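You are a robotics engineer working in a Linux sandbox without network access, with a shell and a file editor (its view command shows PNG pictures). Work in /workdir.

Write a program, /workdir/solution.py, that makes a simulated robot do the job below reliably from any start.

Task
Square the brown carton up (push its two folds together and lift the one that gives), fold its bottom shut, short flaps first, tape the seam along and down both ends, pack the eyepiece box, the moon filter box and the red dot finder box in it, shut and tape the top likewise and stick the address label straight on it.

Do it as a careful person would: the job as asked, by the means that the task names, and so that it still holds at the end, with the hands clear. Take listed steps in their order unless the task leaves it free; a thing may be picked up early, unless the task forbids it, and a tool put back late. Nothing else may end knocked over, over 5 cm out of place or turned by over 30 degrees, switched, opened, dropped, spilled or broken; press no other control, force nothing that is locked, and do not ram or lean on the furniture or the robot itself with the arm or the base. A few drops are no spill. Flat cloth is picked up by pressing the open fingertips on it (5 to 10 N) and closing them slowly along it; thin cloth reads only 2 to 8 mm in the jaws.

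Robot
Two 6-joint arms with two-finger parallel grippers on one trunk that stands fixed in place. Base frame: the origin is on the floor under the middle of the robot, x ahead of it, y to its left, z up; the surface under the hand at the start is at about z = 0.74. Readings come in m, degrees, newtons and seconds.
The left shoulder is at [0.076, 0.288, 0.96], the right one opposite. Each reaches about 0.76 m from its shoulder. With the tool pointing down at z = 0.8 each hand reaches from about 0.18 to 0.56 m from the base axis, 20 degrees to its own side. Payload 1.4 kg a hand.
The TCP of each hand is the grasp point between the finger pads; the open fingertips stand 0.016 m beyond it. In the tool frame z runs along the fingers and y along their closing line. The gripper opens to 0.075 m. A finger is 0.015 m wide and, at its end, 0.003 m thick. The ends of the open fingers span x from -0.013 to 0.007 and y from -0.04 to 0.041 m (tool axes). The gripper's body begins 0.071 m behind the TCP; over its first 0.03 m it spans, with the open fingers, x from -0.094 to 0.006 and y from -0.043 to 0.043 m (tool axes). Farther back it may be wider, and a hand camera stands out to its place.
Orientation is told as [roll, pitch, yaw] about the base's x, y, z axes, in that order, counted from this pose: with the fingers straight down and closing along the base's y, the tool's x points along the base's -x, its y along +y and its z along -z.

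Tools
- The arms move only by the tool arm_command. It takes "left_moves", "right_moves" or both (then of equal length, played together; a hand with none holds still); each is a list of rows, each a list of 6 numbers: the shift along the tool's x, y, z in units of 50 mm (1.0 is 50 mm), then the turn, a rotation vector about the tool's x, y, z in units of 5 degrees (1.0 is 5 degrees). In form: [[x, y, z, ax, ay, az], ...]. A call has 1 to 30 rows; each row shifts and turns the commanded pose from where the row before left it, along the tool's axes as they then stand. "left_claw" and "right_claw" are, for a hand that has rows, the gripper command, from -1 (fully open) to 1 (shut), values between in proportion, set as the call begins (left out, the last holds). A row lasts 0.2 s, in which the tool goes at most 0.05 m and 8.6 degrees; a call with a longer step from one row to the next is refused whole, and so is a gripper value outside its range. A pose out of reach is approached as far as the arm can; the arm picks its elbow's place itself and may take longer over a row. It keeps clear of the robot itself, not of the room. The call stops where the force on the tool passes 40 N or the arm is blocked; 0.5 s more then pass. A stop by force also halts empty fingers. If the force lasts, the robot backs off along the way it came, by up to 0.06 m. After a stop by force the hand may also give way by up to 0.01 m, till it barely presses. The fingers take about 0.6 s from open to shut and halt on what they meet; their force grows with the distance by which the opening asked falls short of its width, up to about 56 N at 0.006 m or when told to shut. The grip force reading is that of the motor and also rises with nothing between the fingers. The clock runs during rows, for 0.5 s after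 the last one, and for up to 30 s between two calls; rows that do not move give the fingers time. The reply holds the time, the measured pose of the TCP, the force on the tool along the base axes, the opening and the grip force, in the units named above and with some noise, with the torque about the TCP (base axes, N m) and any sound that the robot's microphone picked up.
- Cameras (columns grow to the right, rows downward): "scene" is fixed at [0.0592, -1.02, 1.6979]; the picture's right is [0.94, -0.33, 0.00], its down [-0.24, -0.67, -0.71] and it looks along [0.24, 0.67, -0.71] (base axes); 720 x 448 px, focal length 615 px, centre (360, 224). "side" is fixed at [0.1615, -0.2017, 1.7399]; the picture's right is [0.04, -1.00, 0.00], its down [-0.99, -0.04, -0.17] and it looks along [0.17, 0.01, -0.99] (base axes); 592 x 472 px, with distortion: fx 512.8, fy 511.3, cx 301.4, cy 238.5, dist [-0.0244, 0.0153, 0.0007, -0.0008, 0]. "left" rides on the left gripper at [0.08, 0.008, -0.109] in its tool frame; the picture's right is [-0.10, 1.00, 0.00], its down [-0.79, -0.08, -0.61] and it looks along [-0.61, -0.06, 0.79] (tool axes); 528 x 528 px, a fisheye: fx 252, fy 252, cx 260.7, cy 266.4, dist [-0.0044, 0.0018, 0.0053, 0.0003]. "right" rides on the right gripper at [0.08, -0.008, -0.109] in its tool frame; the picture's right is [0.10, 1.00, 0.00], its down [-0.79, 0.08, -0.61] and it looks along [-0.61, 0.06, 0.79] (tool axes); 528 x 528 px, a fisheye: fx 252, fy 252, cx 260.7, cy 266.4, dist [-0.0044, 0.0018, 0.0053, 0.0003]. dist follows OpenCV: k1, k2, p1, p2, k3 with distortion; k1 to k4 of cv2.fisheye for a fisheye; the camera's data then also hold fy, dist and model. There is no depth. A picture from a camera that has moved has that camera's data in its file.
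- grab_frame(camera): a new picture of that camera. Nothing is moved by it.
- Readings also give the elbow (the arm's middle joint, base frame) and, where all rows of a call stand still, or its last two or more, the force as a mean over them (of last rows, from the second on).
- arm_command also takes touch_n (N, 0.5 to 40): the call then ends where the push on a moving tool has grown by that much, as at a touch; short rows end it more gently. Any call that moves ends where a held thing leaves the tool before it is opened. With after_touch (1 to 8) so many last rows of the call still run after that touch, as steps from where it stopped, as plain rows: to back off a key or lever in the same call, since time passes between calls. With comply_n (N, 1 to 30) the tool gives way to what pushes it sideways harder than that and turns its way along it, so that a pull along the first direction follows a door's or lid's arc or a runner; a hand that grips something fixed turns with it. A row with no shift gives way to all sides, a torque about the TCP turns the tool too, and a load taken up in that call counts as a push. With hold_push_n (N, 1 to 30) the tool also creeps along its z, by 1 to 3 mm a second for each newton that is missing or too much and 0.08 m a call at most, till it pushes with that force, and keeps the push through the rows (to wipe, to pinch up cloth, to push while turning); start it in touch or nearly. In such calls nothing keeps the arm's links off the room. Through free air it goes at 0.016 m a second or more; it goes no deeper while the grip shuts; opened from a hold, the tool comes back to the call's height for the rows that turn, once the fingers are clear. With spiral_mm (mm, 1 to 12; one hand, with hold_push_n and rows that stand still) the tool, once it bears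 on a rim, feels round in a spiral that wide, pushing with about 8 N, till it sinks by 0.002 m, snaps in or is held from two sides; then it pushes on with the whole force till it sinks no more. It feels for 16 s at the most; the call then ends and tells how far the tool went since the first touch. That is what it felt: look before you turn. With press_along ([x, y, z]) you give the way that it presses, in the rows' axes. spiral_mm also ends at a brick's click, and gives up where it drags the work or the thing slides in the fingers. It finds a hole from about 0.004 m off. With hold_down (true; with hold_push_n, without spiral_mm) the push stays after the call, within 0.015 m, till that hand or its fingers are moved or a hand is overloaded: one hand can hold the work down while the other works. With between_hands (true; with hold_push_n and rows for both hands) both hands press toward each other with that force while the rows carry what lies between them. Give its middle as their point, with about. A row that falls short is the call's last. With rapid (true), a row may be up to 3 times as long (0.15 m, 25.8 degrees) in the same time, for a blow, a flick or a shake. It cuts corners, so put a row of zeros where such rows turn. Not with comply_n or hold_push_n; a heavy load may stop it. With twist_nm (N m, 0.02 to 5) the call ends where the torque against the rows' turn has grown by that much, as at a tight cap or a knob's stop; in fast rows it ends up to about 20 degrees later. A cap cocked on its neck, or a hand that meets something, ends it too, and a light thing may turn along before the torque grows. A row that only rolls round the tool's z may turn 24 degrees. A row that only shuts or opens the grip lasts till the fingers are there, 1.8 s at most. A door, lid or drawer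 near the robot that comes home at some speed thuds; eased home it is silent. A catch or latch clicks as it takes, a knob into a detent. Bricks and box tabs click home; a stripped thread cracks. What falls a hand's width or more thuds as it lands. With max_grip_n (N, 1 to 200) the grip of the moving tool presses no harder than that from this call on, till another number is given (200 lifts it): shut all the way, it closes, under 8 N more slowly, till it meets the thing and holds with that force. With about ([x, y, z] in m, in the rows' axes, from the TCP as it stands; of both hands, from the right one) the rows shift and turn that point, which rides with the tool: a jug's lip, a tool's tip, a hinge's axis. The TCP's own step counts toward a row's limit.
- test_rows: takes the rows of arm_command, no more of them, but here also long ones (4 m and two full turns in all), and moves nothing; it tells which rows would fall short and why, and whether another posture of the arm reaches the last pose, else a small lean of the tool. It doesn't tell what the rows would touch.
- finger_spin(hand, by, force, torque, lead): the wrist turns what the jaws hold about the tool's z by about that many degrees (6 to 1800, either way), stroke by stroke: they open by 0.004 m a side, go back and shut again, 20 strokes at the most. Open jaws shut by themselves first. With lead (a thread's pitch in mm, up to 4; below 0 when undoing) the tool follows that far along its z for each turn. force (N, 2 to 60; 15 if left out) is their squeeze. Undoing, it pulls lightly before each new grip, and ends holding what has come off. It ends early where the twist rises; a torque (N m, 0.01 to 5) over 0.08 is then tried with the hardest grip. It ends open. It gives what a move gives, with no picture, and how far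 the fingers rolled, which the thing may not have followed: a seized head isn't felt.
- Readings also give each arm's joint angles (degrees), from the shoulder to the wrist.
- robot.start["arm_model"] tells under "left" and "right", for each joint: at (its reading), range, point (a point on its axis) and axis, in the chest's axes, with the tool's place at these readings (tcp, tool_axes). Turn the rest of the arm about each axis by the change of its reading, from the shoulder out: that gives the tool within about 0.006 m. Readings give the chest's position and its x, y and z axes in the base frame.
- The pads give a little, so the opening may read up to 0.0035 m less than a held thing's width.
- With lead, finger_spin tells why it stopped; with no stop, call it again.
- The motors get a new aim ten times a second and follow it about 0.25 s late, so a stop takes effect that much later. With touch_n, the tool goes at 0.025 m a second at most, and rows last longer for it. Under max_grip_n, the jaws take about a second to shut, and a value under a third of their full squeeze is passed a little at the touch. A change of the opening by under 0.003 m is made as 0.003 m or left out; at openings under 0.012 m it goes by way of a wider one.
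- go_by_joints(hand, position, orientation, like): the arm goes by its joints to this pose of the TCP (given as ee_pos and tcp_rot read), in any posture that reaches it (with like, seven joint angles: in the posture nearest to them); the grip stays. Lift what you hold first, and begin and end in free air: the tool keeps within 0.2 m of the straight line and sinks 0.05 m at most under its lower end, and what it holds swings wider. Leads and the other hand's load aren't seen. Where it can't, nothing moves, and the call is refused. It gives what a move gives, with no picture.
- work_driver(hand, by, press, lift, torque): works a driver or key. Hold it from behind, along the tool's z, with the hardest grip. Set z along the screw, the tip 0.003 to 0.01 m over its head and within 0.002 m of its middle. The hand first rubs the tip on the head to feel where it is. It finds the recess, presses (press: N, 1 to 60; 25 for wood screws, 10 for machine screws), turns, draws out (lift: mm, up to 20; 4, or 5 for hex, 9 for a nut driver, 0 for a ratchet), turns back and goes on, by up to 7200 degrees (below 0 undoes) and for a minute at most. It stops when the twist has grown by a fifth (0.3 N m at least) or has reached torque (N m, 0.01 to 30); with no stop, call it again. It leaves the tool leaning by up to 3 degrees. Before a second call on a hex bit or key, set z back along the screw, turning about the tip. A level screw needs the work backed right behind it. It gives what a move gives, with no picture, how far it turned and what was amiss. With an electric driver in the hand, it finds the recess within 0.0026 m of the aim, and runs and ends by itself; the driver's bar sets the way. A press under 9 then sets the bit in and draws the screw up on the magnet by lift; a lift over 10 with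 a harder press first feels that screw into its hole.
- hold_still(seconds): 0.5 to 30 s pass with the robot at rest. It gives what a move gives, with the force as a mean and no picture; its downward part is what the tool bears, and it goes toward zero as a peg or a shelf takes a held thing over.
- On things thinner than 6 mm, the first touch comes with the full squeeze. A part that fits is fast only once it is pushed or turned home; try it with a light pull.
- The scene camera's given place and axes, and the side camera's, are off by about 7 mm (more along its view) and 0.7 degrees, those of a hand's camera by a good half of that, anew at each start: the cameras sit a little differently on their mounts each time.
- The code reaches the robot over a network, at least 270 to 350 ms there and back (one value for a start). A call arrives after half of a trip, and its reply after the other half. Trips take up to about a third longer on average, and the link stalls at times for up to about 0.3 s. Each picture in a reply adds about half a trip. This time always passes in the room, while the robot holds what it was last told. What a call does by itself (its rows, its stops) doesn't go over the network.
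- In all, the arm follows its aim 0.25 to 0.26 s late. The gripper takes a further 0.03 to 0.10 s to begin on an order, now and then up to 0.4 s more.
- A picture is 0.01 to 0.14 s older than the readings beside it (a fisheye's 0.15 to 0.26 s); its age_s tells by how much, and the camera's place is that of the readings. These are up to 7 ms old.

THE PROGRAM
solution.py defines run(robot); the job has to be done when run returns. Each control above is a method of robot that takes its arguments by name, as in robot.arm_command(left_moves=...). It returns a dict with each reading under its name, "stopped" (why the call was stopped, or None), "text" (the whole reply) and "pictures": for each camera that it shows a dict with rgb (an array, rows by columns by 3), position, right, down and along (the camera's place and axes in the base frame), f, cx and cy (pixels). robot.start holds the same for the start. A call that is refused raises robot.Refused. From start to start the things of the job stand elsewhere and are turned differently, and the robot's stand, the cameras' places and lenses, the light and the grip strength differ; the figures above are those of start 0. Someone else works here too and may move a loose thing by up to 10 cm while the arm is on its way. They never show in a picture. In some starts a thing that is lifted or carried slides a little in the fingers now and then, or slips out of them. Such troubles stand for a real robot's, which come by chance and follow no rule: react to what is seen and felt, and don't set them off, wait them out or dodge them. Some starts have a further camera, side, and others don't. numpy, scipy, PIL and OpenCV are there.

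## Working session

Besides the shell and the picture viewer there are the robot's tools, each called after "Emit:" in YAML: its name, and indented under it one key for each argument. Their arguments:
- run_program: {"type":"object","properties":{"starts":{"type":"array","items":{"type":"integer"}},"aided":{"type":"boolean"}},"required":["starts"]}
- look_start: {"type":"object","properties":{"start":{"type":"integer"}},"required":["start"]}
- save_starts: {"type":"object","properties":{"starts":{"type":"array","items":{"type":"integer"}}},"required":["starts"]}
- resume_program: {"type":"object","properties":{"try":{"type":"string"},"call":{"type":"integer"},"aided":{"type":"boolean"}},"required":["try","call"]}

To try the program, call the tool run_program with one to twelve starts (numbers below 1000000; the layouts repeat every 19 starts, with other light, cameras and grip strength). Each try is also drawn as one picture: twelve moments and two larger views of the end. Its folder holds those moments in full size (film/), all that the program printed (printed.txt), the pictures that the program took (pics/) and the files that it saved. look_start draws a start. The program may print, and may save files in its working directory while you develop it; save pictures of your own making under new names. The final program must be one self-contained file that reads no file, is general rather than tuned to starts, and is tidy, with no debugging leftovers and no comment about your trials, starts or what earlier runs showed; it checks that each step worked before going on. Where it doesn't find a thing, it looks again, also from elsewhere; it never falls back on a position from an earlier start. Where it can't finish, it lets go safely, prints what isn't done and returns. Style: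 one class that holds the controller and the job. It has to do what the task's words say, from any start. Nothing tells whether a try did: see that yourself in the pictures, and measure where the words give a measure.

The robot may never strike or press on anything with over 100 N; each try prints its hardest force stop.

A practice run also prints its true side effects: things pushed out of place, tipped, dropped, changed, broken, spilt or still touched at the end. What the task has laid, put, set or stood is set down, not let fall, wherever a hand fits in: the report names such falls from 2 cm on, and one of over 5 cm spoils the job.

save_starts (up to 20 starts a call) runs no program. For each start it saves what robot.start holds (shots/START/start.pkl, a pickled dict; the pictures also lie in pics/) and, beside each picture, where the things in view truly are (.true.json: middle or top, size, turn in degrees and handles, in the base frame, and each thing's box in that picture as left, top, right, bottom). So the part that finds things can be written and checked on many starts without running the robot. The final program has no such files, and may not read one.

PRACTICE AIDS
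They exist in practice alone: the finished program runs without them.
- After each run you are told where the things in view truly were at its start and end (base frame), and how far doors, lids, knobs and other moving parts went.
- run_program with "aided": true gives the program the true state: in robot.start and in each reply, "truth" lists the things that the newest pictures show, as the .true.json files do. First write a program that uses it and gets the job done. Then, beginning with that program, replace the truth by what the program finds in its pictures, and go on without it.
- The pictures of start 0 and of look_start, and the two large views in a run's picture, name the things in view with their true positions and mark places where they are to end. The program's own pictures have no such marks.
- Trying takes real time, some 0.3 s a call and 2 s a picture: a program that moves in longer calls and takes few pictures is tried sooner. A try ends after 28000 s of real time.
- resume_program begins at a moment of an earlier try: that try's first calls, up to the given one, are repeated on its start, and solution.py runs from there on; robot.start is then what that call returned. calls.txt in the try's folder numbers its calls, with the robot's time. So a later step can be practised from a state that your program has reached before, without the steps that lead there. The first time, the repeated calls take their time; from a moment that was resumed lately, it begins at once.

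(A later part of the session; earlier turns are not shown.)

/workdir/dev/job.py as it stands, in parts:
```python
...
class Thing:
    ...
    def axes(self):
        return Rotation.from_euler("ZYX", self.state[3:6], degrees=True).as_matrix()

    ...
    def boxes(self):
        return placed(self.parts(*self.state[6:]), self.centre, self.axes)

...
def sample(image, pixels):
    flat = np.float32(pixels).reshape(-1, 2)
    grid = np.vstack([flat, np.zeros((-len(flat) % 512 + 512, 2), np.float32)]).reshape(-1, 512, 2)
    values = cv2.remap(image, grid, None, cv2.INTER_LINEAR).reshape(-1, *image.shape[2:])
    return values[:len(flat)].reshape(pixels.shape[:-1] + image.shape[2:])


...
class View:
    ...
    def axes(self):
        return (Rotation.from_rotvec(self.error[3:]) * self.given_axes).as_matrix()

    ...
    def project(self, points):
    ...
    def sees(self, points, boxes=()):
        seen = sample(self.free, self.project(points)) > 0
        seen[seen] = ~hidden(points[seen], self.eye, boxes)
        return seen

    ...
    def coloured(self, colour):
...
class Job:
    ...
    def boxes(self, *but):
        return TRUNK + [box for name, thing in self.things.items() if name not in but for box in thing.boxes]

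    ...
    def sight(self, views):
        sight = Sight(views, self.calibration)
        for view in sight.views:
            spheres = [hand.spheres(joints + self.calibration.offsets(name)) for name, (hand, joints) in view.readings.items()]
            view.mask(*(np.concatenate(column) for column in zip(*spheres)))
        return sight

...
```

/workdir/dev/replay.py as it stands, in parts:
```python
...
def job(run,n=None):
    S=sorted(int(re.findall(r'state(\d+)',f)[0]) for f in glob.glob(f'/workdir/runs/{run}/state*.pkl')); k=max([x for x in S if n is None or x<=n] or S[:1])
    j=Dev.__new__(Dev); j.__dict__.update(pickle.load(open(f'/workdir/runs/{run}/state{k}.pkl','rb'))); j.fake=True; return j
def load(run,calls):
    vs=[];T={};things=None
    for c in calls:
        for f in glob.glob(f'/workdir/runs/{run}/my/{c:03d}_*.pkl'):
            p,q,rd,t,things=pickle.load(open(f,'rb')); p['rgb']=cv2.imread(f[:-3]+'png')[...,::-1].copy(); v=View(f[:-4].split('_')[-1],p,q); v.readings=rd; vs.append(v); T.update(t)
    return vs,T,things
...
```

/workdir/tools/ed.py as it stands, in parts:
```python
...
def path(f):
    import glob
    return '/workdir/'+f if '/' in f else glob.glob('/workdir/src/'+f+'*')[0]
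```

```bash
cd /workdir; cat src/e_strokes.py; cat dev/replay.py; cat tools/t.sh tools/s.sh
```

```text
# ---------------------------------------------------------------- what the hands do to the carton

CORNER, FLAPS = 6, 7
FAR, LEFT_END, NEAR, RIGHT_END = range(4)
ENDS = LEFT_END, RIGHT_END
GROUND, OVERLAP = TABLE + PLY, 0.032
FOLDED = 39  # A long flap that rests at this angle can be pressed shut from above.
STANDING, RESTING = TABLE + HINGE[0] + FLAP, TABLE + LID


def lying(carton, corner):
    """The carton on its long wall, with that wall where it is and the next one at this angle."""
    def rise(angle):
        return WIDTH / 2 * (heading(carton.yaw) * cos(angle) + Z * sin(angle))

    return carton.changed([0, 1, 2, CORNER], [*(carton.centre + rise(corner) - rise(carton.state[CORNER])), corner])


def folds(carton):
    """The middles of the fold that stays on the table and of the opposite one, which rises."""
    diagonal = carton.axes @ (LENGTH / 2 * X + WIDTH / 2 * heading(carton.state[CORNER]))
    return carton.centre - diagonal, carton.centre + diagonal


def flaps_at(carton, flaps, angle):
    return carton.changed([FLAPS + flap for flap in flaps], angle)


def leaning(about, angles, axes):
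    """Each of the orientations, turned by each of the angles."""
    return (turn(about, np.array(angles, float))[:, None] @ axes).reshape(-1, 3, 3)


BOTH_WAYS = leaning(Z, (0, 180), TOOL_DOWN)


def dragging(hands, carton, target):
    """Two fingertips press on the flat carton and draw it to the target."""
    reaches = []
    for name, along in ((LEFT, -0.1), (RIGHT, 0.11)):
        start, end = (each.centre + along * heading(each.yaw) + 0.005 * Z for each in (carton, target))
        steps = [Step(start + 0.03 * Z, -Z), Step(start, -Z), Step(start, -Z, -6 * Z),
                 Step(end, -Z, -6 * Z + 2 * unit(end - start)), Step(end, -Z), Step(end + 0.03 * Z, -Z)]
        reaches.append(Reach(hands[name].set(0), steps, ANY, ((1 + ANY[:, 2, 2]) / 0.15) ** 2))
    return reaches


def squaring(hands, carton, slant=-7):
    """One fingertip on the table pushes the low fold; the other, at a slant, pushes the opposite fold towards it and lifts it."""
    along, across, start = heading(carton.yaw), heading(carton.yaw + 90), carton.state[CORNER]
    steps, slanted = {}, turn(across, (slant - 6) * (start < 15))
    for name, fold, way in zip(HANDS, folds(carton) - vec(PLY, 0.008)[:, None] * Z, (along, -along)):
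        steps[name] = [Step(fold - 0.013 * way + 0.025 * Z, -Z), Step(fold - 0.013 * way, -Z, -2.5 * Z)]
    steps[LEFT] += [steps[LEFT][1], steps[LEFT][1]._replace(force=3 * along - 2.5 * Z)]
    steps[RIGHT] += [Step(fold + shift * along + 0.001 * Z, -Z) for shift in (0.013, -0.013 - OVERLAP)]
    for corner, push, shift, lean in ((2, 12, 0, 0), (5, 14, 0, 0), (6.5, 22, 0, 0), (7, 27, 0, 0), (12, 25, 0, 0), (22, 18, 0, 0),
                                      (32, 13, 0, 0), (45, 10, 0, 0), (60, 6, 0, 0), (72, 4, 0, 0), (83, 3, 0, 2),
                                      (83, 3, 0.001, 4), (86, 3, 0.07, 15), (100, 3, 0.1, 24), (114, 3, 0.1, 26)):
        low, high = folds(lying(carton, max(corner, start))) + shift * along
        push = min(push, 500 / start) * unit(high - low)
        steps[LEFT].append(Step(low + 0.014 * Z, along, push * (X + Y), turn(across, -lean)) if shift else
                           Step(low, along, push - 2 * Z, turn(across, -lean)))
        steps[RIGHT].append(Step(high - 0.008 * Z, -along, 0.4 * Z - push))
    steps[RIGHT][:9] = [step._replace(twist=slanted) for step in steps[RIGHT][:9]]
    pitches, reaches = np.arange(-16, 17, 4), []
    for name, lean in ((LEFT, -30), (RIGHT, 6)):
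        offered = leaning(along, pitches, turn(across, lean) @ turn(Z, carton.yaw + 90) @ BOTH_WAYS)
        reaches.append(Reach(hands[name].set(0), steps[name], offered, np.repeat(pitches / 8, 2) ** 2, berth=0.008))
    return reaches


def overbending(hands, carton):
    """The fingers' slanted back takes the upper fold far past square; the other hand keeps the carton from sliding."""
    along, across, low, start = heading(carton.yaw), heading(carton.yaw + 90), folds(carton)[0], carton.state[CORNER]
    stop, presser = [], []
    for corner, gap, force, lean, back, lift in (
            (start, 0.025, 0, 20, 0.02, 0.025), (start, 0.003, 0, 20, 0.01, 0), (start, 0, 1.5, 20, 0, 0),
            (max(start + 9, 80), 0, 3, 10, 0, 0), (95, 0, 4, 0, 0, 0), (110, 0, 5, -18, 0, 0), (110, 0, 5, -24, 0.02, 0.012),
            (112, 0, 5, -26, 0.14, 0.12), (125, 0, 6, -26, 0.15, 0.13), (138, 0, 6, -26, 0.15, 0.13),
            (115, 0, 1, -24, 0.15, 0.13), (90, 0.005, 0, -20, 0.15, 0.13), (80, 0.03, 0, -20, 0.15, 0.13)):
        bent, twist = lying(carton, corner), turn(across, lean)
        way = twist @ unit(-0.9 * along - Z)
        stop.append(Step(low - back * along + lift * Z, along, (force / 2 * along - 2 * Z) * (back == 0), work=bent.boxes))
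        presser.append(Step(folds(bent)[1] - (PLY + gap) * way, None, force * way, twist))
    square_on, angles = turn(Z, carton.yaw) @ BOTH_WAYS[1], range(-24, 25, 6)
    offered = leaning(along, angles, leaning(Z, angles, square_on))
    return [Reach(hands[LEFT].set(0), stop, ANY, berth=0.004),
            Reach(hands[RIGHT].set(0), presser, offered, (apart(offered, square_on) / 12) ** 2, vec(-0.035, 0, -0.004))]


def between(start, end, share):
    return start.changed(slice(6), start.state[:6] + share * (end.state[:6] - start.state[:6]))


def raising(start, end, bend):
    """The poses in which the carton is taken from lying to standing, at first with its upper flap bent out a little."""
    poses = []
    for share in np.linspace(0, 1, 7)[1:]:
        carton = between(start, end, share)
        roll = carton.state[5]
        poses.append(carton.changed(2, TABLE + (end.centre[2] - TABLE) * cos(roll) + (start.centre[2] - TABLE) * sin(roll) + 0.008))
    return [flaps_at(start, [NEAR], -bend), *poses, end]


def laying(start, end):
    """The poses in which the carton, tilted onto one of its open flaps, is drawn along and then rolled over that flap."""
    def on_foot(share, roll, lift=0.0):
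        pose = between(start, end, share).changed(5, roll)
        return pose.changed(slice(3), (1 - share) * feet[0] + share * feet[1] - pose.axes @ foot + lift * Z)

    foot = vec(0, -WIDTH / 2 - PLY, STANDING - TABLE)
    feet = [(carton.centre + carton.axes @ foot) * (X + Y) + TABLE * Z for carton in (start, end)]
    return [on_foot(*pose) for pose in ((0, 180), (0.15, 170), (0.55, 164), (1, 160), (1, 150, -0.002), (1, 138, -0.003),
                                        (1, 126, -0.003), (1, 113), (1, 100), (1, 90))]


def pinching(hand, cartons, flap, aside):
    """A hand takes a long flap by its free edge, holds it while the carton passes through these poses, and leaves."""
    def step(carton, out):
        centre, _, axes = carton.boxes[4 + flap]
        return Step(centre + axes @ vec(aside, 0, out), twist=axes * vec(1, -1, 1), work=carton.boxes)

    steps = [step(cartons[0], 0.065), *(step(carton, 0.018) for carton in cartons), step(cartons[-1], 0.065)]
    reach = Reach(hand.set(0.045), steps, leaning(Y, range(-77, 78, 7), BOTH_WAYS))
    wrist = np.degrees(reach.joints(steps[1], reach.offered)[0][:, 4])
    reach.dislike += np.nan_to_num(np.maximum(abs(wrist - 90) - 45, 0) / 10) ** 2
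    return reach


def waiting(hand, work=()):
    """A hand that keeps out of the way on its own side."""
    return Reach(hand, [Step(vec(0.33, 0.33 * SIDE[hand.name] - 0.07, 1.03), work=work)], ANY, 1 + ANY[:, 2, 2], berth=0.03)


def squeezing(hands, cartons, pivot, follow):
    """Two fingertips take the carton by its short walls, between which it is free to swing, and carry it along."""
    reaches = []
    for name in HANDS:
        side, steps, dislike = np.sign(cartons[0].axes[1, 0]) * SIDE[name], [], 0
        for carton, gap, push in [(cartons[0], 0.025, 0), (cartons[0], 0, 0), *((each, 0, 6.5) for each in cartons), (cartons[-1], 0.025, 0)]:
            centre, _, axes = carton.boxes[LEFT_END if side > 0 else RIGHT_END]
            inward, twist = axes[:, 1], turn(Z, follow * wrapped(carton.yaw - cartons[0].yaw))
            face = centre + axes @ vec(side * pivot[1], -PLY / 2, pivot[2])
            steps.append(Step(face - gap * inward, inward, push * (0.1 * Z - side * carton.axes[:, 0]), twist,
                              [Box(face + 0.1 * inward, vec(0.17 if pivot.any() else 0.09, 0.1, 0.17), axes)]))
            slant = np.abs(inward @ twist @ ANY)  # Only a corner of the fingertip lets the carton swing.
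            dislike = np.maximum(dislike, (np.maximum(vec(0.25, 0.4, 0.6) - slant, 0) ** 2).sum(1) / (0.08 if pivot.any() else 0.2) ** 2)
        reaches.append(Reach(hands[name].set(0), steps, ANY, dislike))
    return reaches


class Fold(Reach):
    """A fingertip that folds an upper flap from where it stands to a goal. Open jaws push with a pad, which does not slip."""

    def __init__(self, hand, carton, flap, goal, radius, aside=0.0):
        self.carton, self.flap, self.goal, self.radius, self.aside = carton, flap, goal, radius, aside
        self.start, self.out = carton.state[FLAPS + flap], -carton.boxes[flap].axes[:, 1]
        self.effort = 0.0 if flap in ENDS else 3.0  # The steps are planned for a stiff crease.
        steps = [self.step(self.start, 0.014, 0.028), self.step(self.start, 0.012)]
        steps += [self.step(angle) for angle in np.linspace(self.start + 15, goal, 5)]
        dislike = 0
        if hand.width:
            askew, lean = np.abs(cross(self.out, Z) @ ANY)[:, 1], -(self.out @ ANY)[:, 2]
            dislike = (askew / 0.25) ** 2 + ((lean - 0.35) / 0.12) ** 2 + (np.maximum(ANY_LEAN - 50, 0) / 8) ** 2
        super().__init__(hand, steps, ANY, dislike, berth=0.008)

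    def step(self, angle, gap=0.0, beyond=0.0):
        boxes = flaps_at(self.carton, [self.flap], angle).boxes
        centre, _, axes = boxes[4 + self.flap]
        point = centre + axes @ vec(self.aside, PLY / 2 + gap, self.radius + beyond - FLAP / 2)
        force = np.interp(angle, (0, 15, 45, 80), (0.5, 6.5, 6, 3.5)) if self.start < 20 else 2.5
        force = -(force + self.effort) * (gap == 0) * (axes[:, 1] + np.interp(angle, (15, 50), (0.3, 0)) * Z)
        return Step(point, -axes[:, 1], force, turn(axes[:, 0], np.interp(angle, (100, 150), (0, -16))), boxes)

    def working_point(self, step, axes):
        outward = axes[..., 1] * np.sign(axes[..., 1] @ self.out)[..., None]
        return fingertip(axes, step.way) + outward * (self.hand.width / 2 + 0.002 * (self.hand.width > 0))

    def angle(self, point):
        """The flap's angle when the fingertip is at the point."""
        centre, _, axes = flaps_at(self.carton, [self.flap], 0).boxes[4 + self.flap]
        _, out, up = (point - centre) @ axes + vec(0, PLY / 2, FLAP / 2)
        return np.degrees(np.arctan2(-out, up) + PLY / self.radius)


class Brace(Reach):
    """A fingertip across the carton from a fold, which takes that fold's push."""

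    def __init__(self, hand, fold):
        opposite, self.fold = (fold.flap + 2) % 4, fold
        centre, _, axes = fold.carton.boxes[opposite]
        self.point = centre + axes @ vec(fold.aside, -PLY / 2, 0.07 if fold.carton.state[FLAPS + opposite] < 10 else 0.038)
        super().__init__(hand, [self.step(0, 0.016, 0.028), self.step(0, 0.012), self.step(20)], ANY,
                         (np.maximum(ANY_LEAN - 62, 0) / 8) ** 2, berth=0.008)

    def step(self, angle, gap=0.0, beyond=0.0):
        way, pushing = self.fold.out, self.fold.step(angle, gap)
        return Step(self.point - gap * way + beyond * Z, way, -way * dot(pushing.force, way), work=pushing.work)


def folding(hands, carton, pusher, flap):
    """One hand folds a flap and the other braces the carton, so that their pushes cancel but for a twist towards square."""
    aside = np.clip(0.0008 * (90 - carton.state[CORNER]), -0.007, 0.007) * (flap in ENDS)
    fold = Fold(hands[pusher].set(0.03), carton, flap, 98 if flap in ENDS else 90, 0.06, aside)
    return [fold, Brace(hands[OTHER[pusher]].set(0), fold)]


def overfolding(hands, carton):
    """The two hands take both short flaps so far in that they spring back to level."""
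    return [Fold(hands[name].set(0), carton, flap, 152, 0.053) for name, flap in zip(HANDS, ENDS)]


def spreading(hands, carton, aside):
    """Each hand takes a long flap, this far towards its own end, and bends it out."""
    cartons = [carton, *(flaps_at(carton, (FAR, NEAR), angle) for angle in (-14, -28, -8))]
    return [pinching(hands[name], cartons, flap, aside) for name, flap in zip(HANDS, (FAR, NEAR))]


# ---------------------------------------------------------------- what the hands do with the tape gun and the goods

GUN_WEIGHT, HANDLE, GUN_OPENING, ROLLER_RADIUS = 4.5, 0.022, 0.056, 0.012
HOVER, PINCH = 0.012, vec(0, 0.016 - LABEL[1] / 2, 0)
TAPING_GRIP = vec(-0.05, -0.018, -0.005), turn(Y, -10) @ BOTH_WAYS[1]
TURNING_GRIP = vec(-0.085, -0.018, -0.005), BOTH_WAYS[0]
# Along, across, above the table, and how far a box may dip. The short flaps swing in past the stack and over the flat box.
STOWAGE = {"eyepiece box": (0.005, 0.023, 0.012, [0]), "moon filter box": (-0.051, 0.041, 0.023, [0, 6, 12, 18]),
           "red dot finder box": (0, 0.015, 0.051, [0])}
STOWING_GRIPS = (0, 0.024), (8, 0.022), (13, 0.017), (17, 0.013)
END, TOP = LENGTH / 2 + PLY + ROLLER_RADIUS, LID + ROLLER_RADIUS


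def in_tool(thing, tcp, axes):
    return thing.posed((thing.centre - tcp) @ axes, axes.T @ thing.axes)


def taking(hand, things, grip):
    """Down to the grip (a place and an orientation in the thing's frame) on the thing in each of these poses."""
    steps = [Step(thing.centre + thing.axes @ grip[0] + up * Z, twist=thing.axes, work=thing.boxes) for thing in things for up in (0.06, 0)]
    return Reach(hand, steps, grip[1][None], berth=0.008)


def placing(hand, things):
    """The held thing through these poses."""
    return Reach(hand, [Step(thing.centre, twist=thing.axes) for thing in things], hand.held.axes.T[None], at=hand.held.centre, berth=0.008)


def raised(thing, height):
    return thing.changed(2, thing.centre[2] + height)


def lifted(step, height, share=0.0):
    """The step this much higher, with a share of its force."""
    return step._replace(point=step.point + height * Z, force=share * step.force)


def roller_step(carton, along, up, tilt, push=0.0, press=0.0):
    """The gun's roller along the seam from the middle and above the top; the gun leans forward by the tilt."""
    seam, level = heading(carton.yaw), turn(Z, carton.yaw)
    return Step(carton.centre + along * seam + (TOP + up) * Z, None, push * seam - press * Z,
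                level @ turn(Y, tilt) @ np.column_stack([-Z, -X, Y]))


def taping(hands, carton):
    """The gun's way up the first end and on, with the other hand on both flaps; then the rest, with it beside the seam."""
    def rolling(*steps):
        return Reach(gun, [roller_step(carton, *step) for step in steps], held.axes.T[None], at=held.centre + held.axes @ ROLLER)

    def holding(along, across, press, push=0, way=-Z):
        return Step(carton.centre + level @ vec(along, across, LID), way, level @ vec(push, 0, -press), work=shut)

    level, shut = turn(Z, carton.yaw), flaps_at(carton, range(4), 90).boxes
    held = hands[RIGHT].held or in_tool(Thing(gun_parts, ZERO), *TAPING_GRIP)
    gun = hands[RIGHT].set(HANDLE, held, GUN_WEIGHT)
    gun.tool = np.vstack([gun.tool, [*(held.centre + held.axes @ BUTT), 0.036]])  # The robot keeps wide of its other arm.
    astride, wide, close = holding(0.055, 0, 14, way=None), holding(0.08, -0.057, 9), holding(0.08, -0.03, 14, 2.5)
    return ([rolling((-END - 0.025, 0.015, -10), (-END - 0.025, -0.07, -10), (-END, -0.07, -10, 7), (-END, -0.047, -10, 7, -2),
                     (-END, -0.024, -10, 7, -2), (-END, -0.018, -10, 1.5), (0.022 - END, 0.001, -10, 0.5),
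                     (0.027 - END, 0, -10, 1, 6), (-0.05, 0, -4, 0.7, 7)),
             Reach(hands[LEFT].set(0.072), [lifted(astride, 0.075), lifted(astride, 0.007, 0.5), astride],
                   leaning(level[:, 1], range(-60, 61, 6), level @ BOTH_WAYS), at=vec(-0.003, 0, TIP + 0.003))],
            [rolling((-0.05, 0, -4, 1, 7), (0, 0, 15, 1, 7), (0.04, 0, 30, 1, 7), (0.075, 0, 42, 1, 7),
                     (END - ROLLER_RADIUS - 0.005, 0, 42, 0, 6), (END, -0.026, 49), (END, -0.026, 49, -6.5, 1), (END, -0.076, 49, -6.5, 2),
                     (END, -0.07, 32, -4), (END, -0.065, 22, -4), (END + 0.025, -0.055, 36)),
             Reach(hands[LEFT].set(0), [lifted(holding(0.08, -0.1, 0), 0.075)] * 3 + [lifted(wide, 0.02), wide, lifted(close, 0.02), close], ANY)])


def box_grip(box, lean, inset):
    """A grip on the upper sides of a box, this far from the end that is on the side of the hand's camera."""
    size = box.state[6:]
    return vec(0, size[1] / 2 - min(inset, size[1] / 4), size[2] / 2 + 0.004 + 0.0002 * max(lean, 0)), turn(X, lean) @ np.column_stack([Y, X, -Z])


def tipping(hand, box, way):
    """A fingertip that tips a box over this way."""
    top = box.centre + (box.state[8] / 2 - 0.009) * Z
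    return Reach(hand.set(0), [Step(top + along * way + up * Z, way) for along, up in ((-0.03, 0.04), (-0.03, 0), (0.016, 0), (0.01, 0.04))], ANY)


def stowing(hand, carton, along, across, bottom, dips):
    """Ways to lower the held box across the carton, with the camera outside on the far side, each after what it costs."""
    size, end, side = hand.held.state[6:], np.sign(hand.held.axes[0, 1]), np.sign(carton.axes[:, 1] @ (carton.centre - vec(0.06, 0.3, 0)))
    for tilt, dip in itertools.product((0, -4, 4, -9, 9, -15, 15, -21, 21), dips):
        z = TABLE + bottom + size[2] / 2 * cos(tilt) + size[0] / 2 * abs(sin(tilt))
        poses = [hand.held.changed(slice(6), (*(carton.centre + carton.axes @ vec(along, side * across * share, 0))[:2], height,
                                              carton.yaw + 90 - 90 * side * end, tilt + more * np.sign(tilt), end * dip))
                 for share, height, more in ((0.3, 0.975, 15), (1, 0.87, 6), (1, z + HOVER, 0))]
        yield (tilt / 10) ** 2 + (dip / 18) ** 2, placing(hand, poses)


def label_grip(azimuth, flip):
    """An orientation, in the label's axes, of jaws that close on its faces."""
    return turn(Z, azimuth) @ turn(Y, flip) @ np.column_stack([-X, Z, Y])


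def by_free_end(hand, label, grip, places, pitches, work=()):
    """Fingers at places (back, up) from the label's free end, which they bend up by one of the pitches."""
    steps = [Step(label.centre + label.axes @ (PINCH - back * grip[:, 2] + up * Z), twist=label.axes, work=work) for back, up in places]
    return Reach(hand, steps, leaning(X, -pitches, grip), ((pitches - pitches[0]) / 25) ** 2, TIP * Z, 0.008)


def peeling(hand, feeder, grip):
    return by_free_end(hand.set(0.036), feeder, grip, ((0.04, 0), (0, 0), (0.002, 0.022), (0.025, 0.1)), np.arange(10, 46, 5), feeder.boxes[1:])


def labelling(hand, label, grip):
    """Fingers that lay the label down, its far end first, and draw back from it."""
    return by_free_end(hand.set(0), label, grip, ((-0.005, 0.11), (-0.005, 0.05), (-0.002, 0.028), (0, 0.016), (0.035, 0.018), (0.06, 0.06)),
                       np.arange(20, 46, 5))


def pressing(hand, label, places, force):
    """Open fingertips that press on the label at each of the places along it."""
    steps = []
    for along in places:
        point = label.centre + along * label.axes[:, 1]
        steps += [Step(point + 0.018 * Z), Step(point, force=-force * Z), Step(point + 0.018 * Z)]
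    offered = leaning(label.axes[:, 0], range(-48, 49, 6), turn(Z, label.yaw + 90) @ BOTH_WAYS)
    return Reach(hand.set(0.04), steps, offered, ((1 + offered[:, 2, 2]) / 0.2) ** 2, vec(-0.003, 0, TIP))
"""offline access to the views that a run saved"""
import sys,glob,re; sys.path.insert(0,'/workdir/dev')
from devjob import *
from lab import overlay,grid
def job(run,n=None):
    S=sorted(int(re.findall(r'state(\d+)',f)[0]) for f in glob.glob(f'/workdir/runs/{run}/state*.pkl')); k=max([x for x in S if n is None or x<=n] or S[:1])
    j=Dev.__new__(Dev); j.__dict__.update(pickle.load(open(f'/workdir/runs/{run}/state{k}.pkl','rb'))); j.fake=True; return j
def load(run,calls):
    vs=[];T={};things=None
    for c in calls:
        for f in glob.glob(f'/workdir/runs/{run}/my/{c:03d}_*.pkl'):
            p,q,rd,t,things=pickle.load(open(f,'rb')); p['rgb']=cv2.imread(f[:-3]+'png')[...,::-1].copy(); v=View(f[:-4].split('_')[-1],p,q); v.readings=rd; vs.append(v); T.update(t)
    return vs,T,things
def looks(run): return [int(os.path.basename(f)[:3]) for f in sorted(glob.glob(f'/workdir/runs/{run}/my/*_scene.pkl'))]
#!/bin/sh
# t.sh RUN_start FROM TO : trace lines between two call numbers
awk -v a=$2 -v b=$3 '{ if (match($0,/^\[[0-9]+\]/)) n=substr($0,2,RLENGTH-2)+0; if (n>=a && n<=b) print }' /workdir/runs/$1/trace.txt | sed 's/ w0//g; s/-0\b/0/g' | cut -c1-${4:-190}
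#!/bin/sh
# s.sh RUN_start [FROM TO] : only the summary lines of a trace
awk -v a=${2:-0} -v b=${3:-9999} '{ if (match($0,/^\[[0-9]+\]/)) n=substr($0,2,RLENGTH-2)+0; else if (n>=a && n<=b) print }' /workdir/runs/$1/trace.txt | grep -v "heard: rip" | sed -E "s/'//g; s/: /:/g; s/ guess.*//; s/\{.*(lB|fB|bB|rB|lT|fT|bT|rT).*\}/&/; s/cpu.*//; s/  +/ /g" | cut -c1-${4:-130}
```

```bash
cd /workdir; cat src/c_vision.py
```

```text
# ---------------------------------------------------------------- pictures

COLOURS = {"blue": (200, 245, 0.35), "green": (100, 170, 0.3), "orange": (16, 29, 0.7), "red": (-15, 14, 0.5)}
FAINT_EDGE, AREA = 0.025, 0.3
ON_TABLE = vec(0.01, 0.01, 0, 5)


def sample(image, pixels):
    flat = np.float32(pixels).reshape(-1, 2)
    grid = np.vstack([flat, np.zeros((-len(flat) % 512 + 512, 2), np.float32)]).reshape(-1, 512, 2)
    values = cv2.remap(image, grid, None, cv2.INTER_LINEAR).reshape(-1, *image.shape[2:])
    return values[:len(flat)].reshape(pixels.shape[:-1] + image.shape[2:])


def blur(image, sigma):
    return cv2.GaussianBlur(image, (0, 0), sigma)


def gradients(image):
    return [cv2.Sobel(image, -1, dx, 1 - dx, ksize=3, scale=1 / 8).reshape(*image.shape[:2], -1) for dx in (1, 0)]


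class View:
    """A picture and its camera, whose true pose differs from the given one by a shift and a rotation vector."""

    def __init__(self, name, picture, joints):
        self.name, self.rgb, self.joints = name, picture["rgb"], joints
        self.fisheye = picture.get("model") == "fisheye"
        self.lens = vec(*picture.get("dist", [0] * 5))
        self.focus = vec(picture["f"], picture.get("fy", picture["f"]))
        self.middle = vec(picture["cx"], picture["cy"])
        self.given_eye = vec(*picture["position"])
        self.given_axes = Rotation.from_matrix(np.column_stack([picture[k] for k in ("right", "down", "along")]))
        self.error = np.zeros(6)
        self.gradient = gradients(blur(np.log(np.float32(self.rgb) + 15), 0.7))
        self.hsv = cv2.cvtColor(blur(np.float32(self.rgb) / 255, 0.7), cv2.COLOR_RGB2HSV)
        self.free, self.fields = None, {}

    @property
    def eye(self):
        return self.given_eye + self.error[:3]

    @property
    def axes(self):
        return (Rotation.from_rotvec(self.error[3:]) * self.given_axes).as_matrix()

    def nudged(self, step):
        other = copy.copy(self)
        other.error = self.error + step
        return other

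    def project(self, points):
        x, y, z = np.moveaxis((points - self.eye.astype(points.dtype)) @ self.axes.astype(points.dtype), -1, 0)
        k = self.lens.astype(points.dtype)
        if self.fisheye:
            radius = np.hypot(x, y) + 1e-9
            angle = np.arctan2(radius, z)
            scale = angle * np.polyval([k[3], k[2], k[1], k[0], 1], angle * angle) / radius
            x, y = x * scale, y * scale
        else:
            x, y = x / np.maximum(z, 0.01), y / np.maximum(z, 0.01)
            square = np.minimum(x * x + y * y, 2)
            scale = np.polyval([k[4], k[1], k[0], 1], square) + 2 * k[2] * y + 2 * k[3] * x
            x, y = x * scale + k[3] * square, y * scale + k[2] * square
        return np.stack([x, y], -1) * self.focus.astype(points.dtype) + self.middle.astype(points.dtype)

    def rays(self, pixels):
        """Directions, in the camera's own axes, that fall on the pixels."""
        guess = (pixels - self.middle) / self.focus
        for _ in range(6):
            angle = norm(guess)[:, None] if self.fisheye else np.arctan(norm(guess))[:, None]
            rays = np.hstack([unit(guess) * np.sin(angle), np.cos(angle)])
            guess = guess + (pixels - self.project(self.eye + rays @ self.axes.T)) / self.focus
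        return rays

    def mask(self, centres, radii):
        """Marks the pixels that are neither outside the lens's circle nor covered by the spheres."""
        self.free = np.zeros(self.rgb.shape[:2], np.uint8)
        self.free[4:-4, 4:-4] = 1
        if self.fisheye:
            self.free[norm(np.moveaxis(np.indices(self.free.shape)[::-1], 0, -1) - self.middle) > 1.07 * self.focus[0]] = 0
        far = norm(centres - self.eye)
        shown = (far > radii + 0.025) & ((centres - self.eye) @ self.axes[:, 2] > 0.1 * far)
        for (u, v), size in zip(self.project(centres[shown]), radii[shown] / far[shown] * self.focus[0]):
            cv2.circle(self.free, (int(u), int(v)), int(1.1 * size + 7), 0, -1)

    def sees(self, points, boxes=()):
        seen = sample(self.free, self.project(points)) > 0
        seen[seen] = ~hidden(points[seen], self.eye, boxes)
        return seen

    def sees_edges(self, edges, boxes):
        facing = dot(edges[:, 2:], (self.eye - edges[:, 0])[:, None]).max(1) > 0
        facing[facing] = self.sees(edges[facing, 0], boxes)
        return facing

    def coloured(self, colour):
        if colour not in self.fields:
            hue, saturation, value = np.moveaxis(self.hsv, -1, 0)
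            if colour == "white":
                mask = (saturation < 0.27) & (value > 0.6 * np.percentile(value, 98))
            else:
                low, high, least = COLOURS[colour]
                mask = ((hue - low) % 360 < high - low) & (saturation > least) & (value > 0.08)
            self.fields[colour] = cv2.morphologyEx(np.float32(mask), cv2.MORPH_CLOSE, np.ones((5, 5), np.uint8))
        return self.fields[colour]

    def crossings(self, points, ways):
        """Pixels of edge points and the directions across their edges."""
        pixels = self.project(points)
        return pixels, unit(self.project(points + 0.002 * ways) - pixels)[..., ::-1] * np.float32((1, -1))

    def edge_fit(self, points, ways, colour, sigma):
        """How well the picture's edges, smeared by sigma pixels, run through the points along their ways."""
        if (colour, sigma) not in self.fields:
            across, down = gradients(0.3 * blur(self.coloured(colour), 1)) if colour else self.gradient
            weight = self.free / ((across ** 2 + down ** 2).sum(2) + 2 * FAINT_EDGE ** 2)
            field = np.dstack([(across ** 2 - down ** 2).sum(2) * weight, 2 * (across * down).sum(2) * weight])
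            self.fields[colour, sigma] = (blur(field, sigma) - blur(field, 3 * sigma)) * sigma
        pixels, normals = self.crossings(points, ways)
        field = sample(self.fields[colour, sigma], pixels)
        nx, ny = normals[..., 0], normals[..., 1]
        return field[..., 0] * (nx * nx - ny * ny) + field[..., 1] * 2 * nx * ny

    def nearest_edges(self, pixels, normals, reach):
        """Offset along each normal to the likeliest edge within reach, and its strength from 0 to 1."""
        offsets = np.arange(-reach - 1, reach + 1.1, 0.5 if reach < 4 else 1.0)
        tangents = normals[:, ::-1] * vec(1, -1)
        spots = (pixels[:, None, None] + offsets[:, None, None] * normals[:, None, None]
                 + vec(-3, 0, 3)[:, None] * tangents[:, None, None])
        gx, gy = (sample(image, spots) for image in self.gradient)
        nx, ny = np.float32(normals.T)[..., None, None, None]
        steep = np.maximum(norm((gx * nx + gy * ny).mean(2)) - 0.7 * norm(gx * ny - gy * nx).mean(2), 0)
        steep *= sample(self.free, spots[:, :, 1])
        before, here, after = steep[:, :-2], steep[:, 1:-1], steep[:, 2:]
        strength = ((here >= before) & (here > after)) * here ** 2 / (here ** 2 + FAINT_EDGE ** 2)
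        strength *= np.exp(-0.5 * (offsets[1:-1] / (0.6 * reach)) ** 2)
        vertex = 0.5 * (before - after) / np.minimum(before - 2 * here + after, -1e-9) * (offsets[1] - offsets[0])
        best = np.arange(len(pixels)), strength.argmax(1)
        return offsets[1:-1][best[1]] + np.clip(vertex[best], -1, 1), strength[best]


class Calibration:
    """For each arm the joints' offsets and the camera's mounting error, then the fixed camera's error."""

    FIRST = {LEFT: 0, RIGHT: 12, "scene": 24}

    def __init__(self):
        arm = np.r_[np.radians([1.5, 3, 3, 3.5, 2, 3]), [0.003, 0.003, 0.004], np.radians([0.35] * 3)]
        self.mean = np.zeros(30)
        self.spread = np.diag(np.r_[arm, arm, [0.007] * 3, np.radians([0.6] * 3)] ** 2)
        for hand in HANDS:  # Amid the workspace the offsets turn the tool but hardly shift it.
            arm, effect = forward(hand, inverse(hand, vec(0.3, 0.15 * SIDE[hand], 0.93), TOOL_DOWN)), np.zeros((3, 30))
            effect[:, self.FIRST[hand]:][:, :6] = levers(arm, arm.tcp).T
            self.update(effect, np.zeros(3), 0.003 ** 2 * np.eye(3))

    def offsets(self, hand):
        return self.mean[self.FIRST[hand]:][:6]

    def effect(self, view):
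        """How the view's error depends on the calibration."""
        rows, first = np.zeros((6, 30)), self.FIRST[view.name]
        if view.name in HANDS:
            arm = forward(view.name, view.joints)
            rows[:, first:first + 6] = np.hstack([levers(arm, view.given_eye), arm.spindles]).T
            rows[:, first + 6:first + 12] = np.kron(np.eye(2), arm.axes)
        else:
            rows[:, first:] = np.eye(6)
        return rows

    def update(self, effect, observed, noise):
        gain = self.spread @ effect.T @ np.linalg.inv(effect @ self.spread @ effect.T + noise)
        self.mean = self.mean + gain @ (observed - effect @ self.mean)
        self.spread = self.spread - gain @ effect @ self.spread

    def learn_mounting(self, views):
        """Finds the open fingertips, which stay dark in all pictures of one hand's camera."""
        view = views[0].nudged(-views[0].error)
        arm = forward(view.name, view.joints)
        brightest = np.max([each.hsv[..., 2] for each in views], 0)
        mounting = self.effect(view) * (np.arange(30) % 12 >= 6)
        for side in (-1, 1):
            tip = arm.tcp + arm.axes @ vec(0.007, side * (OPEN / 2 + 0.0015), TIP)
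            expected = view.project(tip)
            u, v = expected.astype(int) - 28
            patch = cv2.resize(brightest[v:v + 72, u:u + 56], None, fx=4, fy=4, interpolation=cv2.INTER_CUBIC)
            dark = patch < (np.percentile(patch, 5) + np.percentile(patch[:80], 15)) / 2
            labels = cv2.connectedComponents(np.uint8(dark))[1]
            rows, columns = np.nonzero(labels == np.argmax(np.bincount(labels[-1], dark[-1])))
            found = vec(u + columns[rows < rows.min() + 8].mean() / 4 - 0.4, v + rows.min() / 4 - 1.2)
            if norm(found - expected) < 24:
                slopes = np.column_stack([view.nudged(step).project(tip) - expected for step in 1e-5 * np.eye(6)]) / 1e-5
                self.update(slopes @ mounting, found - expected, 0.7 ** 2 * np.eye(2))


class Sight:
    """Pictures of one unchanged scene, and what is known about their cameras' errors."""

    def __init__(self, views, calibration):
        self.views = views
        self.effect = np.vstack([calibration.effect(view) for view in views])
        slack = [np.r_[[0.0015] * 3, [0.005] * 3] * (1 if view.name in HANDS else 0.2) for view in views]
        self.slack = np.diag(np.concatenate(slack) ** 2)
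        self.certainty = np.linalg.inv(self.effect @ calibration.spread @ self.effect.T + self.slack)
        self.errors = self.effect @ calibration.mean
        self.views = self.with_errors(self.errors)

    def with_errors(self, errors):
        return [view.nudged(error - view.error) for view, error in zip(self.views, errors.reshape(-1, 6))]

    def teach(self, calibration):
        calibration.update(self.effect, self.errors, self.slack)

    @staticmethod
    def solve(certainty, drift, slopes, misses, weights, scale):
        """One robust Gauss-Newton step; drift is how far the unknowns already are from their prior."""
        step = np.zeros(len(drift))
        for _ in range(4):
            weighted = slopes.T * (weights / (1 + ((misses - slopes @ step) / scale) ** 2) ** 2)
            total = weighted @ slopes + certainty
            step = np.linalg.solve(total, weighted @ misses - certainty @ drift)
        return step, total

    def tie(self):
        """Turns the views so that the rays to the same features meet."""
        finder, features, pairs = cv2.SIFT_create(900, contrastThreshold=0.015), [], []
        for view in self.views:
            points, looks = finder.detectAndCompute(cv2.cvtColor(view.rgb, cv2.COLOR_RGB2GRAY),
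                                                    cv2.erode(view.free, np.ones((7, 7), np.uint8)))
            pixels = vec(*[point.pt for point in points]) - 0.25
            features.append((pixels, view.rays(pixels), np.sqrt(looks / looks.sum(1, keepdims=True))))
        for (i, a), (j, b) in itertools.combinations(enumerate(features), 2):
            unlike = 1 - a[2] @ b[2].T
            match, two = unlike.argmin(1), np.partition(unlike, 1, axis=1)[:, :2]
            good = (two[:, 0] < 0.6 * two[:, 1]) & (unlike.argmin(0)[match] == np.arange(len(match)))
            good &= norm(a[0] - b[0][match]) > 5
            if good.any() and norm(self.views[i].eye - self.views[j].eye) > 0.05:
                pairs.append((i, j, a[1][good], b[1][match[good]]))

        def skew(first, second, first_rays, second_rays):
            base, a, b = unit(second.eye - first.eye), first_rays @ first.axes.T, second_rays @ second.axes.T
            return 250 * dot(cross(base, a), b) / np.sqrt(2 - (a @ base) ** 2 - (b @ base) ** 2)

        errors, steps = self.errors, 1e-6 * np.eye(6)
        for scale in (16, 10, 6, 3, 1.5, 1.5):
            views, slopes, misses, weights = self.with_errors(errors), [], [], []
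            for i, j, *rays in pairs:
                miss = skew(views[i], views[j], *rays)
                slope = np.zeros((len(miss), len(views), 6))
                slope[:, i] = np.transpose([skew(views[i].nudged(step), views[j], *rays) - miss for step in steps])
                slope[:, j] = np.transpose([skew(views[i], views[j].nudged(step), *rays) - miss for step in steps])
                slopes.append(slope.reshape(len(miss), -1) / 1e-6)
                misses.append(-miss)
                weights.append(np.full(len(miss), 1 / scale ** 2 / (1 + len(miss) / 20)))
            step, total = self.solve(self.certainty, errors - self.errors, np.vstack(slopes), np.concatenate(misses),
                                     np.concatenate(weights), scale)
            errors = errors + step
        self.errors, self.certainty, self.views = errors, total, self.with_errors(errors)

    def share(self, points, colour, boxes=()):
        """The share of the sightings of the points in which they have the colour."""
        seen = [sample(view.coloured(colour), view.project(points[view.sees(points, boxes)])) for view in self.views]
        return np.concatenate(seen + [[0]]).mean()

    def redder(self, points, beside, normal):
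        """By how much all points of a face are redder than those beside them, in the view that shows that best."""
        contrasts = [0.0]
        for view in self.views:
            if unit(view.eye - points[0]) @ normal > 0.15 and view.sees(np.vstack([points, beside])).all():
                inner, outer = (np.log(sample(view.rgb, view.project(each)) + 10.0) @ vec(1, 0, -1) for each in (points, beside))
                contrasts.append(inner.min() - np.median(outer))
        return max(contrasts)

    def spot(self, colour, radius, low, high):
        """The place within the bounds that has the colour, that far around, in the most views."""
        grid = np.mgrid[tuple(slice(a, b + 1e-6, 0.008) for a, b in zip(low, high))].reshape(3, -1).T
        votes, voters = 0, 0.5
        for view in self.views:
            pixels = view.project(grid)
            size = radius * view.focus[0] / np.clip(norm((vec(*low) + high) / 2 - view.eye), 0.3, 2)
            free = sample(view.free, pixels)
            votes, voters = votes + free * sample(blur(view.coloured(colour), 0.6 * size), pixels), voters + free
        return grid[np.argmax(votes / voters)]

    def scan(self, thing, index, values, others=()):
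        """The thing with that one of the values in its state which fits the edges best."""
        def agreement(guess):
            edges, total = outline.of(guess), 0
            for view in self.views:
                seen = edges[view.sees_edges(edges, guess.boxes + list(others))]
                sigma = max(2, round(0.003 * view.focus[0] / norm(thing.centre - view.eye)))
                total += view.edge_fit(seen[:, 0], seen[:, 1], None, sigma).sum()
            return total

        outline = Outline(thing, 0.012)
        return max((thing.changed(index, value) for value in values), key=agreement)

    def search(self, thing, spans, others=(), count=3):
        """Likely places of the thing within (x, y, yaw) of where it is, each after its score."""
        size = max(norm(box.centre - thing.centre) + norm(box.half) for box in thing.boxes)
        edges = Outline(thing, np.clip(size / 8, 0.008, 0.05)).of(thing)
        *shifts, yaws = (np.linspace(-span, span, 2 * int(np.ceil(span / step)) + 1)
                         for span, step in zip(spans, (0.007, 0.007, np.degrees(0.009 / size))))
        shifts = np.float32([(x, y, 0) for x, y in itertools.product(*shifts)])
        scores = np.zeros((len(yaws), len(shifts)))
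        nearest = sorted(self.views, key=lambda view: -view.sees(edges[:, 0]).mean() / norm(thing.centre - view.eye))[:5]
        for row, yaw in zip(scores, yaws):
            twist, turned = turn(Z, yaw), thing.changed(3, thing.yaw + yaw)
            moved = edges @ twist.T
            moved[:, 0] += thing.centre - twist @ thing.centre
            for view in nearest:
                seen = np.float32(moved[view.sees_edges(moved, turned.boxes + list(others))])
                sigma = max(1.5, round(0.0045 * view.focus[0] / norm(thing.centre - view.eye)))
                row += view.edge_fit(seen[:, 0] + shifts[:, None], seen[:, 1], thing.colour, sigma).sum(1)
                if thing.colour and len(seen):
                    face = np.float32(turned.face[view.sees(turned.face, turned.boxes + list(others))])
                    row += AREA * len(seen) / (len(face) + 5) * sample(view.coloured(thing.colour), view.project(face + shifts[:, None])).sum(1)
        found = []
        for _ in range(count):
            i, j = np.unravel_index(scores.argmax(), scores.shape)
            found.append((scores[i, j], thing.changed(slice(4), np.r_[thing.centre + shifts[j], thing.yaw + yaws[i]])))
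            scores[np.ix_(np.radians(abs(yaws - yaws[i])) * size < 0.02, norm(shifts - shifts[j]) < 0.015)] = -np.inf
        return found

    def fit(self, things, spreads, others=(), reaches=(7, 5, 4, 3, 2), keep=False):
        """Fits things and cameras to the edges. Returns the things and how much of each one's outline was found."""
        outlines = [Outline(thing, 0.009) for thing in things]
        free = [np.flatnonzero(spread) for spread in spreads]
        firsts = np.cumsum([len(self.errors)] + [len(indices) for indices in free])
        prior = np.concatenate([self.errors] + [thing.state[indices] for thing, indices in zip(things, free)])
        certainty = np.diag(np.concatenate([0 * self.errors] + [vec(*s)[i] ** -2 for s, i in zip(spreads, free)]))
        certainty[:firsts[0], :firsts[0]] = self.certainty
        unknowns = prior
        for reach in reaches:
            views = self.with_errors(unknowns[:firsts[0]])
            boxes = [box for thing in things for box in thing.boxes] + list(others)
            slopes, misses, weights, scores = [], [], [], []
            for thing, outline, indices, first in zip(things, outlines, free, firsts):
                edges, found = outline.of(thing), [[0] * 10]
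                moved = [outline.of(thing.changed(i, thing.state[i] + 1e-5))[:, 0] for i in indices]
                for k, view in enumerate(views):
                    seen = view.sees_edges(edges, boxes)
                    if seen.sum() < 5:
                        continue
                    points = edges[seen, 0]
                    pixels, normals = view.crossings(points, edges[seen, 1])
                    zoom = np.clip(view.focus[0] / np.median(norm(points - view.eye)) / 800, 1, 2.2)
                    miss, strength = view.nearest_edges(pixels, normals, round(reach * zoom))
                    slope = np.zeros((len(points), len(prior)))
                    for column, step in enumerate(1e-5 * np.eye(6), 6 * k):
                        slope[:, column] = dot(view.nudged(step).project(points) - pixels, normals) / 1e-5
                    for column, places in enumerate(moved, first):
                        slope[:, column] = dot(view.project(places[seen]) - pixels, normals) / 1e-5
                    slopes.append(slope / zoom)
                    misses.append(miss / zoom)
                    weights.append(strength * 0.3)
                    found.append(strength)
                scores.append(np.concatenate(found).mean())
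            if not slopes:
                return things, scores
            step, total = self.solve(certainty, unknowns - prior, np.vstack(slopes), np.concatenate(misses),
                                     np.concatenate(weights), reach / 2.5)
            unknowns = unknowns + step
            things = [thing.changed(i, unknowns[first:][:len(i)]) for thing, i, first in zip(things, free, firsts)]
        if keep:
            self.errors = unknowns[:firsts[0]]
            self.certainty = np.linalg.inv(np.linalg.inv(total)[:firsts[0], :firsts[0]])
            self.views = self.with_errors(self.errors)
        return things, scores

    def locate(self, guesses, spans, spread=ON_TABLE, others=(), count=3):
        """The best fit of a thing within (x, y, yaw) of one of the guesses, and its score."""
        likely = sorted((pair for guess in guesses for pair in self.search(guess, spans, others, count)), key=lambda pair: -pair[0])
        found = []
        for _, guess in likely[:count]:
            (thing,), (score,) = self.fit([guess], [spread], others)
            if thing.colour:
                score *= min(1, 0.2 + self.share(thing.face, thing.colour, thing.boxes + list(others)))
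            found.append((thing, score))
        return max(found, key=lambda pair: pair[1])
```

```bash
cd /workdir; cat > /tmp/a.py <<'E'
import sys; sys.path.insert(0,'/workdir/dev')
from replay import *
ims=[]
for run,calls in (('079_start127',(561,562)),('079_start135',(573,574))):
    vs,T,things=load(run,calls); j=job(run,calls[0]); j.things=things
    s=Job.sight(j,vs)
    label=things['feeder']
    spots = label.centre + vec(*itertools.product((-0.025, 0, 0.025), (-0.01, 0.015, 0.04), [0.001])) @ label.axes.T
    for v in s.views:
        seen=v.sees(spots,j.boxes('feeder','carton'))
        print(run,v.name,seen.sum(),sample(v.coloured('white'),v.project(spots)), sample(v.hsv,v.project(spots))[:3].round(2).tolist())
        im=np.ascontiguousarray(v.rgb.copy())
        for p,k in zip(v.project(spots),seen): cv2.circle(im,(int(p[0]),int(p[1])),1,(0,255,0) if k else (255,0,0),-1)
        c=v.project(label.centre).astype(int); h=70
        im=np.pad(im,((h,h),(h,h),(0,0)))[c[1]:c[1]+2*h,c[0]:c[0]+2*h]
        ims.append(cv2.resize(im,(420,420),interpolation=cv2.INTER_CUBIC))
cv2.imwrite('v/m.png',np.hstack(ims)[...,::-1])
E
python /tmp/a.py
```

```text
079_start127 right 7 [1.    1.    1.    1.    1.    1.    1.    1.    0.613] [[46.36000061035156, 0.23000000417232513, 0.5899999737739563], [54.15999984741211, 0.20999999344348907, 0.5899999737739563], [54.900001525878906, 0.20000000298023224, 0.5400000214576721]]
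079_start127 scene 9 [0. 0. 0. 0. 0. 0. 0. 0. 0.] [[69.22000122070312, 0.15000000596046448, 0.14000000059604645], [109.0999984741211, 0.03999999910593033, 0.18000000715255737], [104.33000183105469, 0.03999999910593033, 0.1899999976158142]]
079_start135 right 3 [1.    0.    0.    0.242 0.    0.    0.    0.    0.   ] [[88.5, 0.07999999821186066, 0.5600000023841858], [40.130001068115234, 0.3400000035762787, 0.11999999731779099], [78.80999755859375, 0.1599999964237213, 0.17000000178813934]]
079_start135 scene 0 [0. 0. 0. 0. 0. 0. 0. 0. 0.] [[92.33000183105469, 0.05000000074505806, 0.12999999523162842], [214.32000732421875, 0.05999999865889549, 0.12999999523162842], [215.7899932861328, 0.09000000357627869, 0.25999999046325684]]
```

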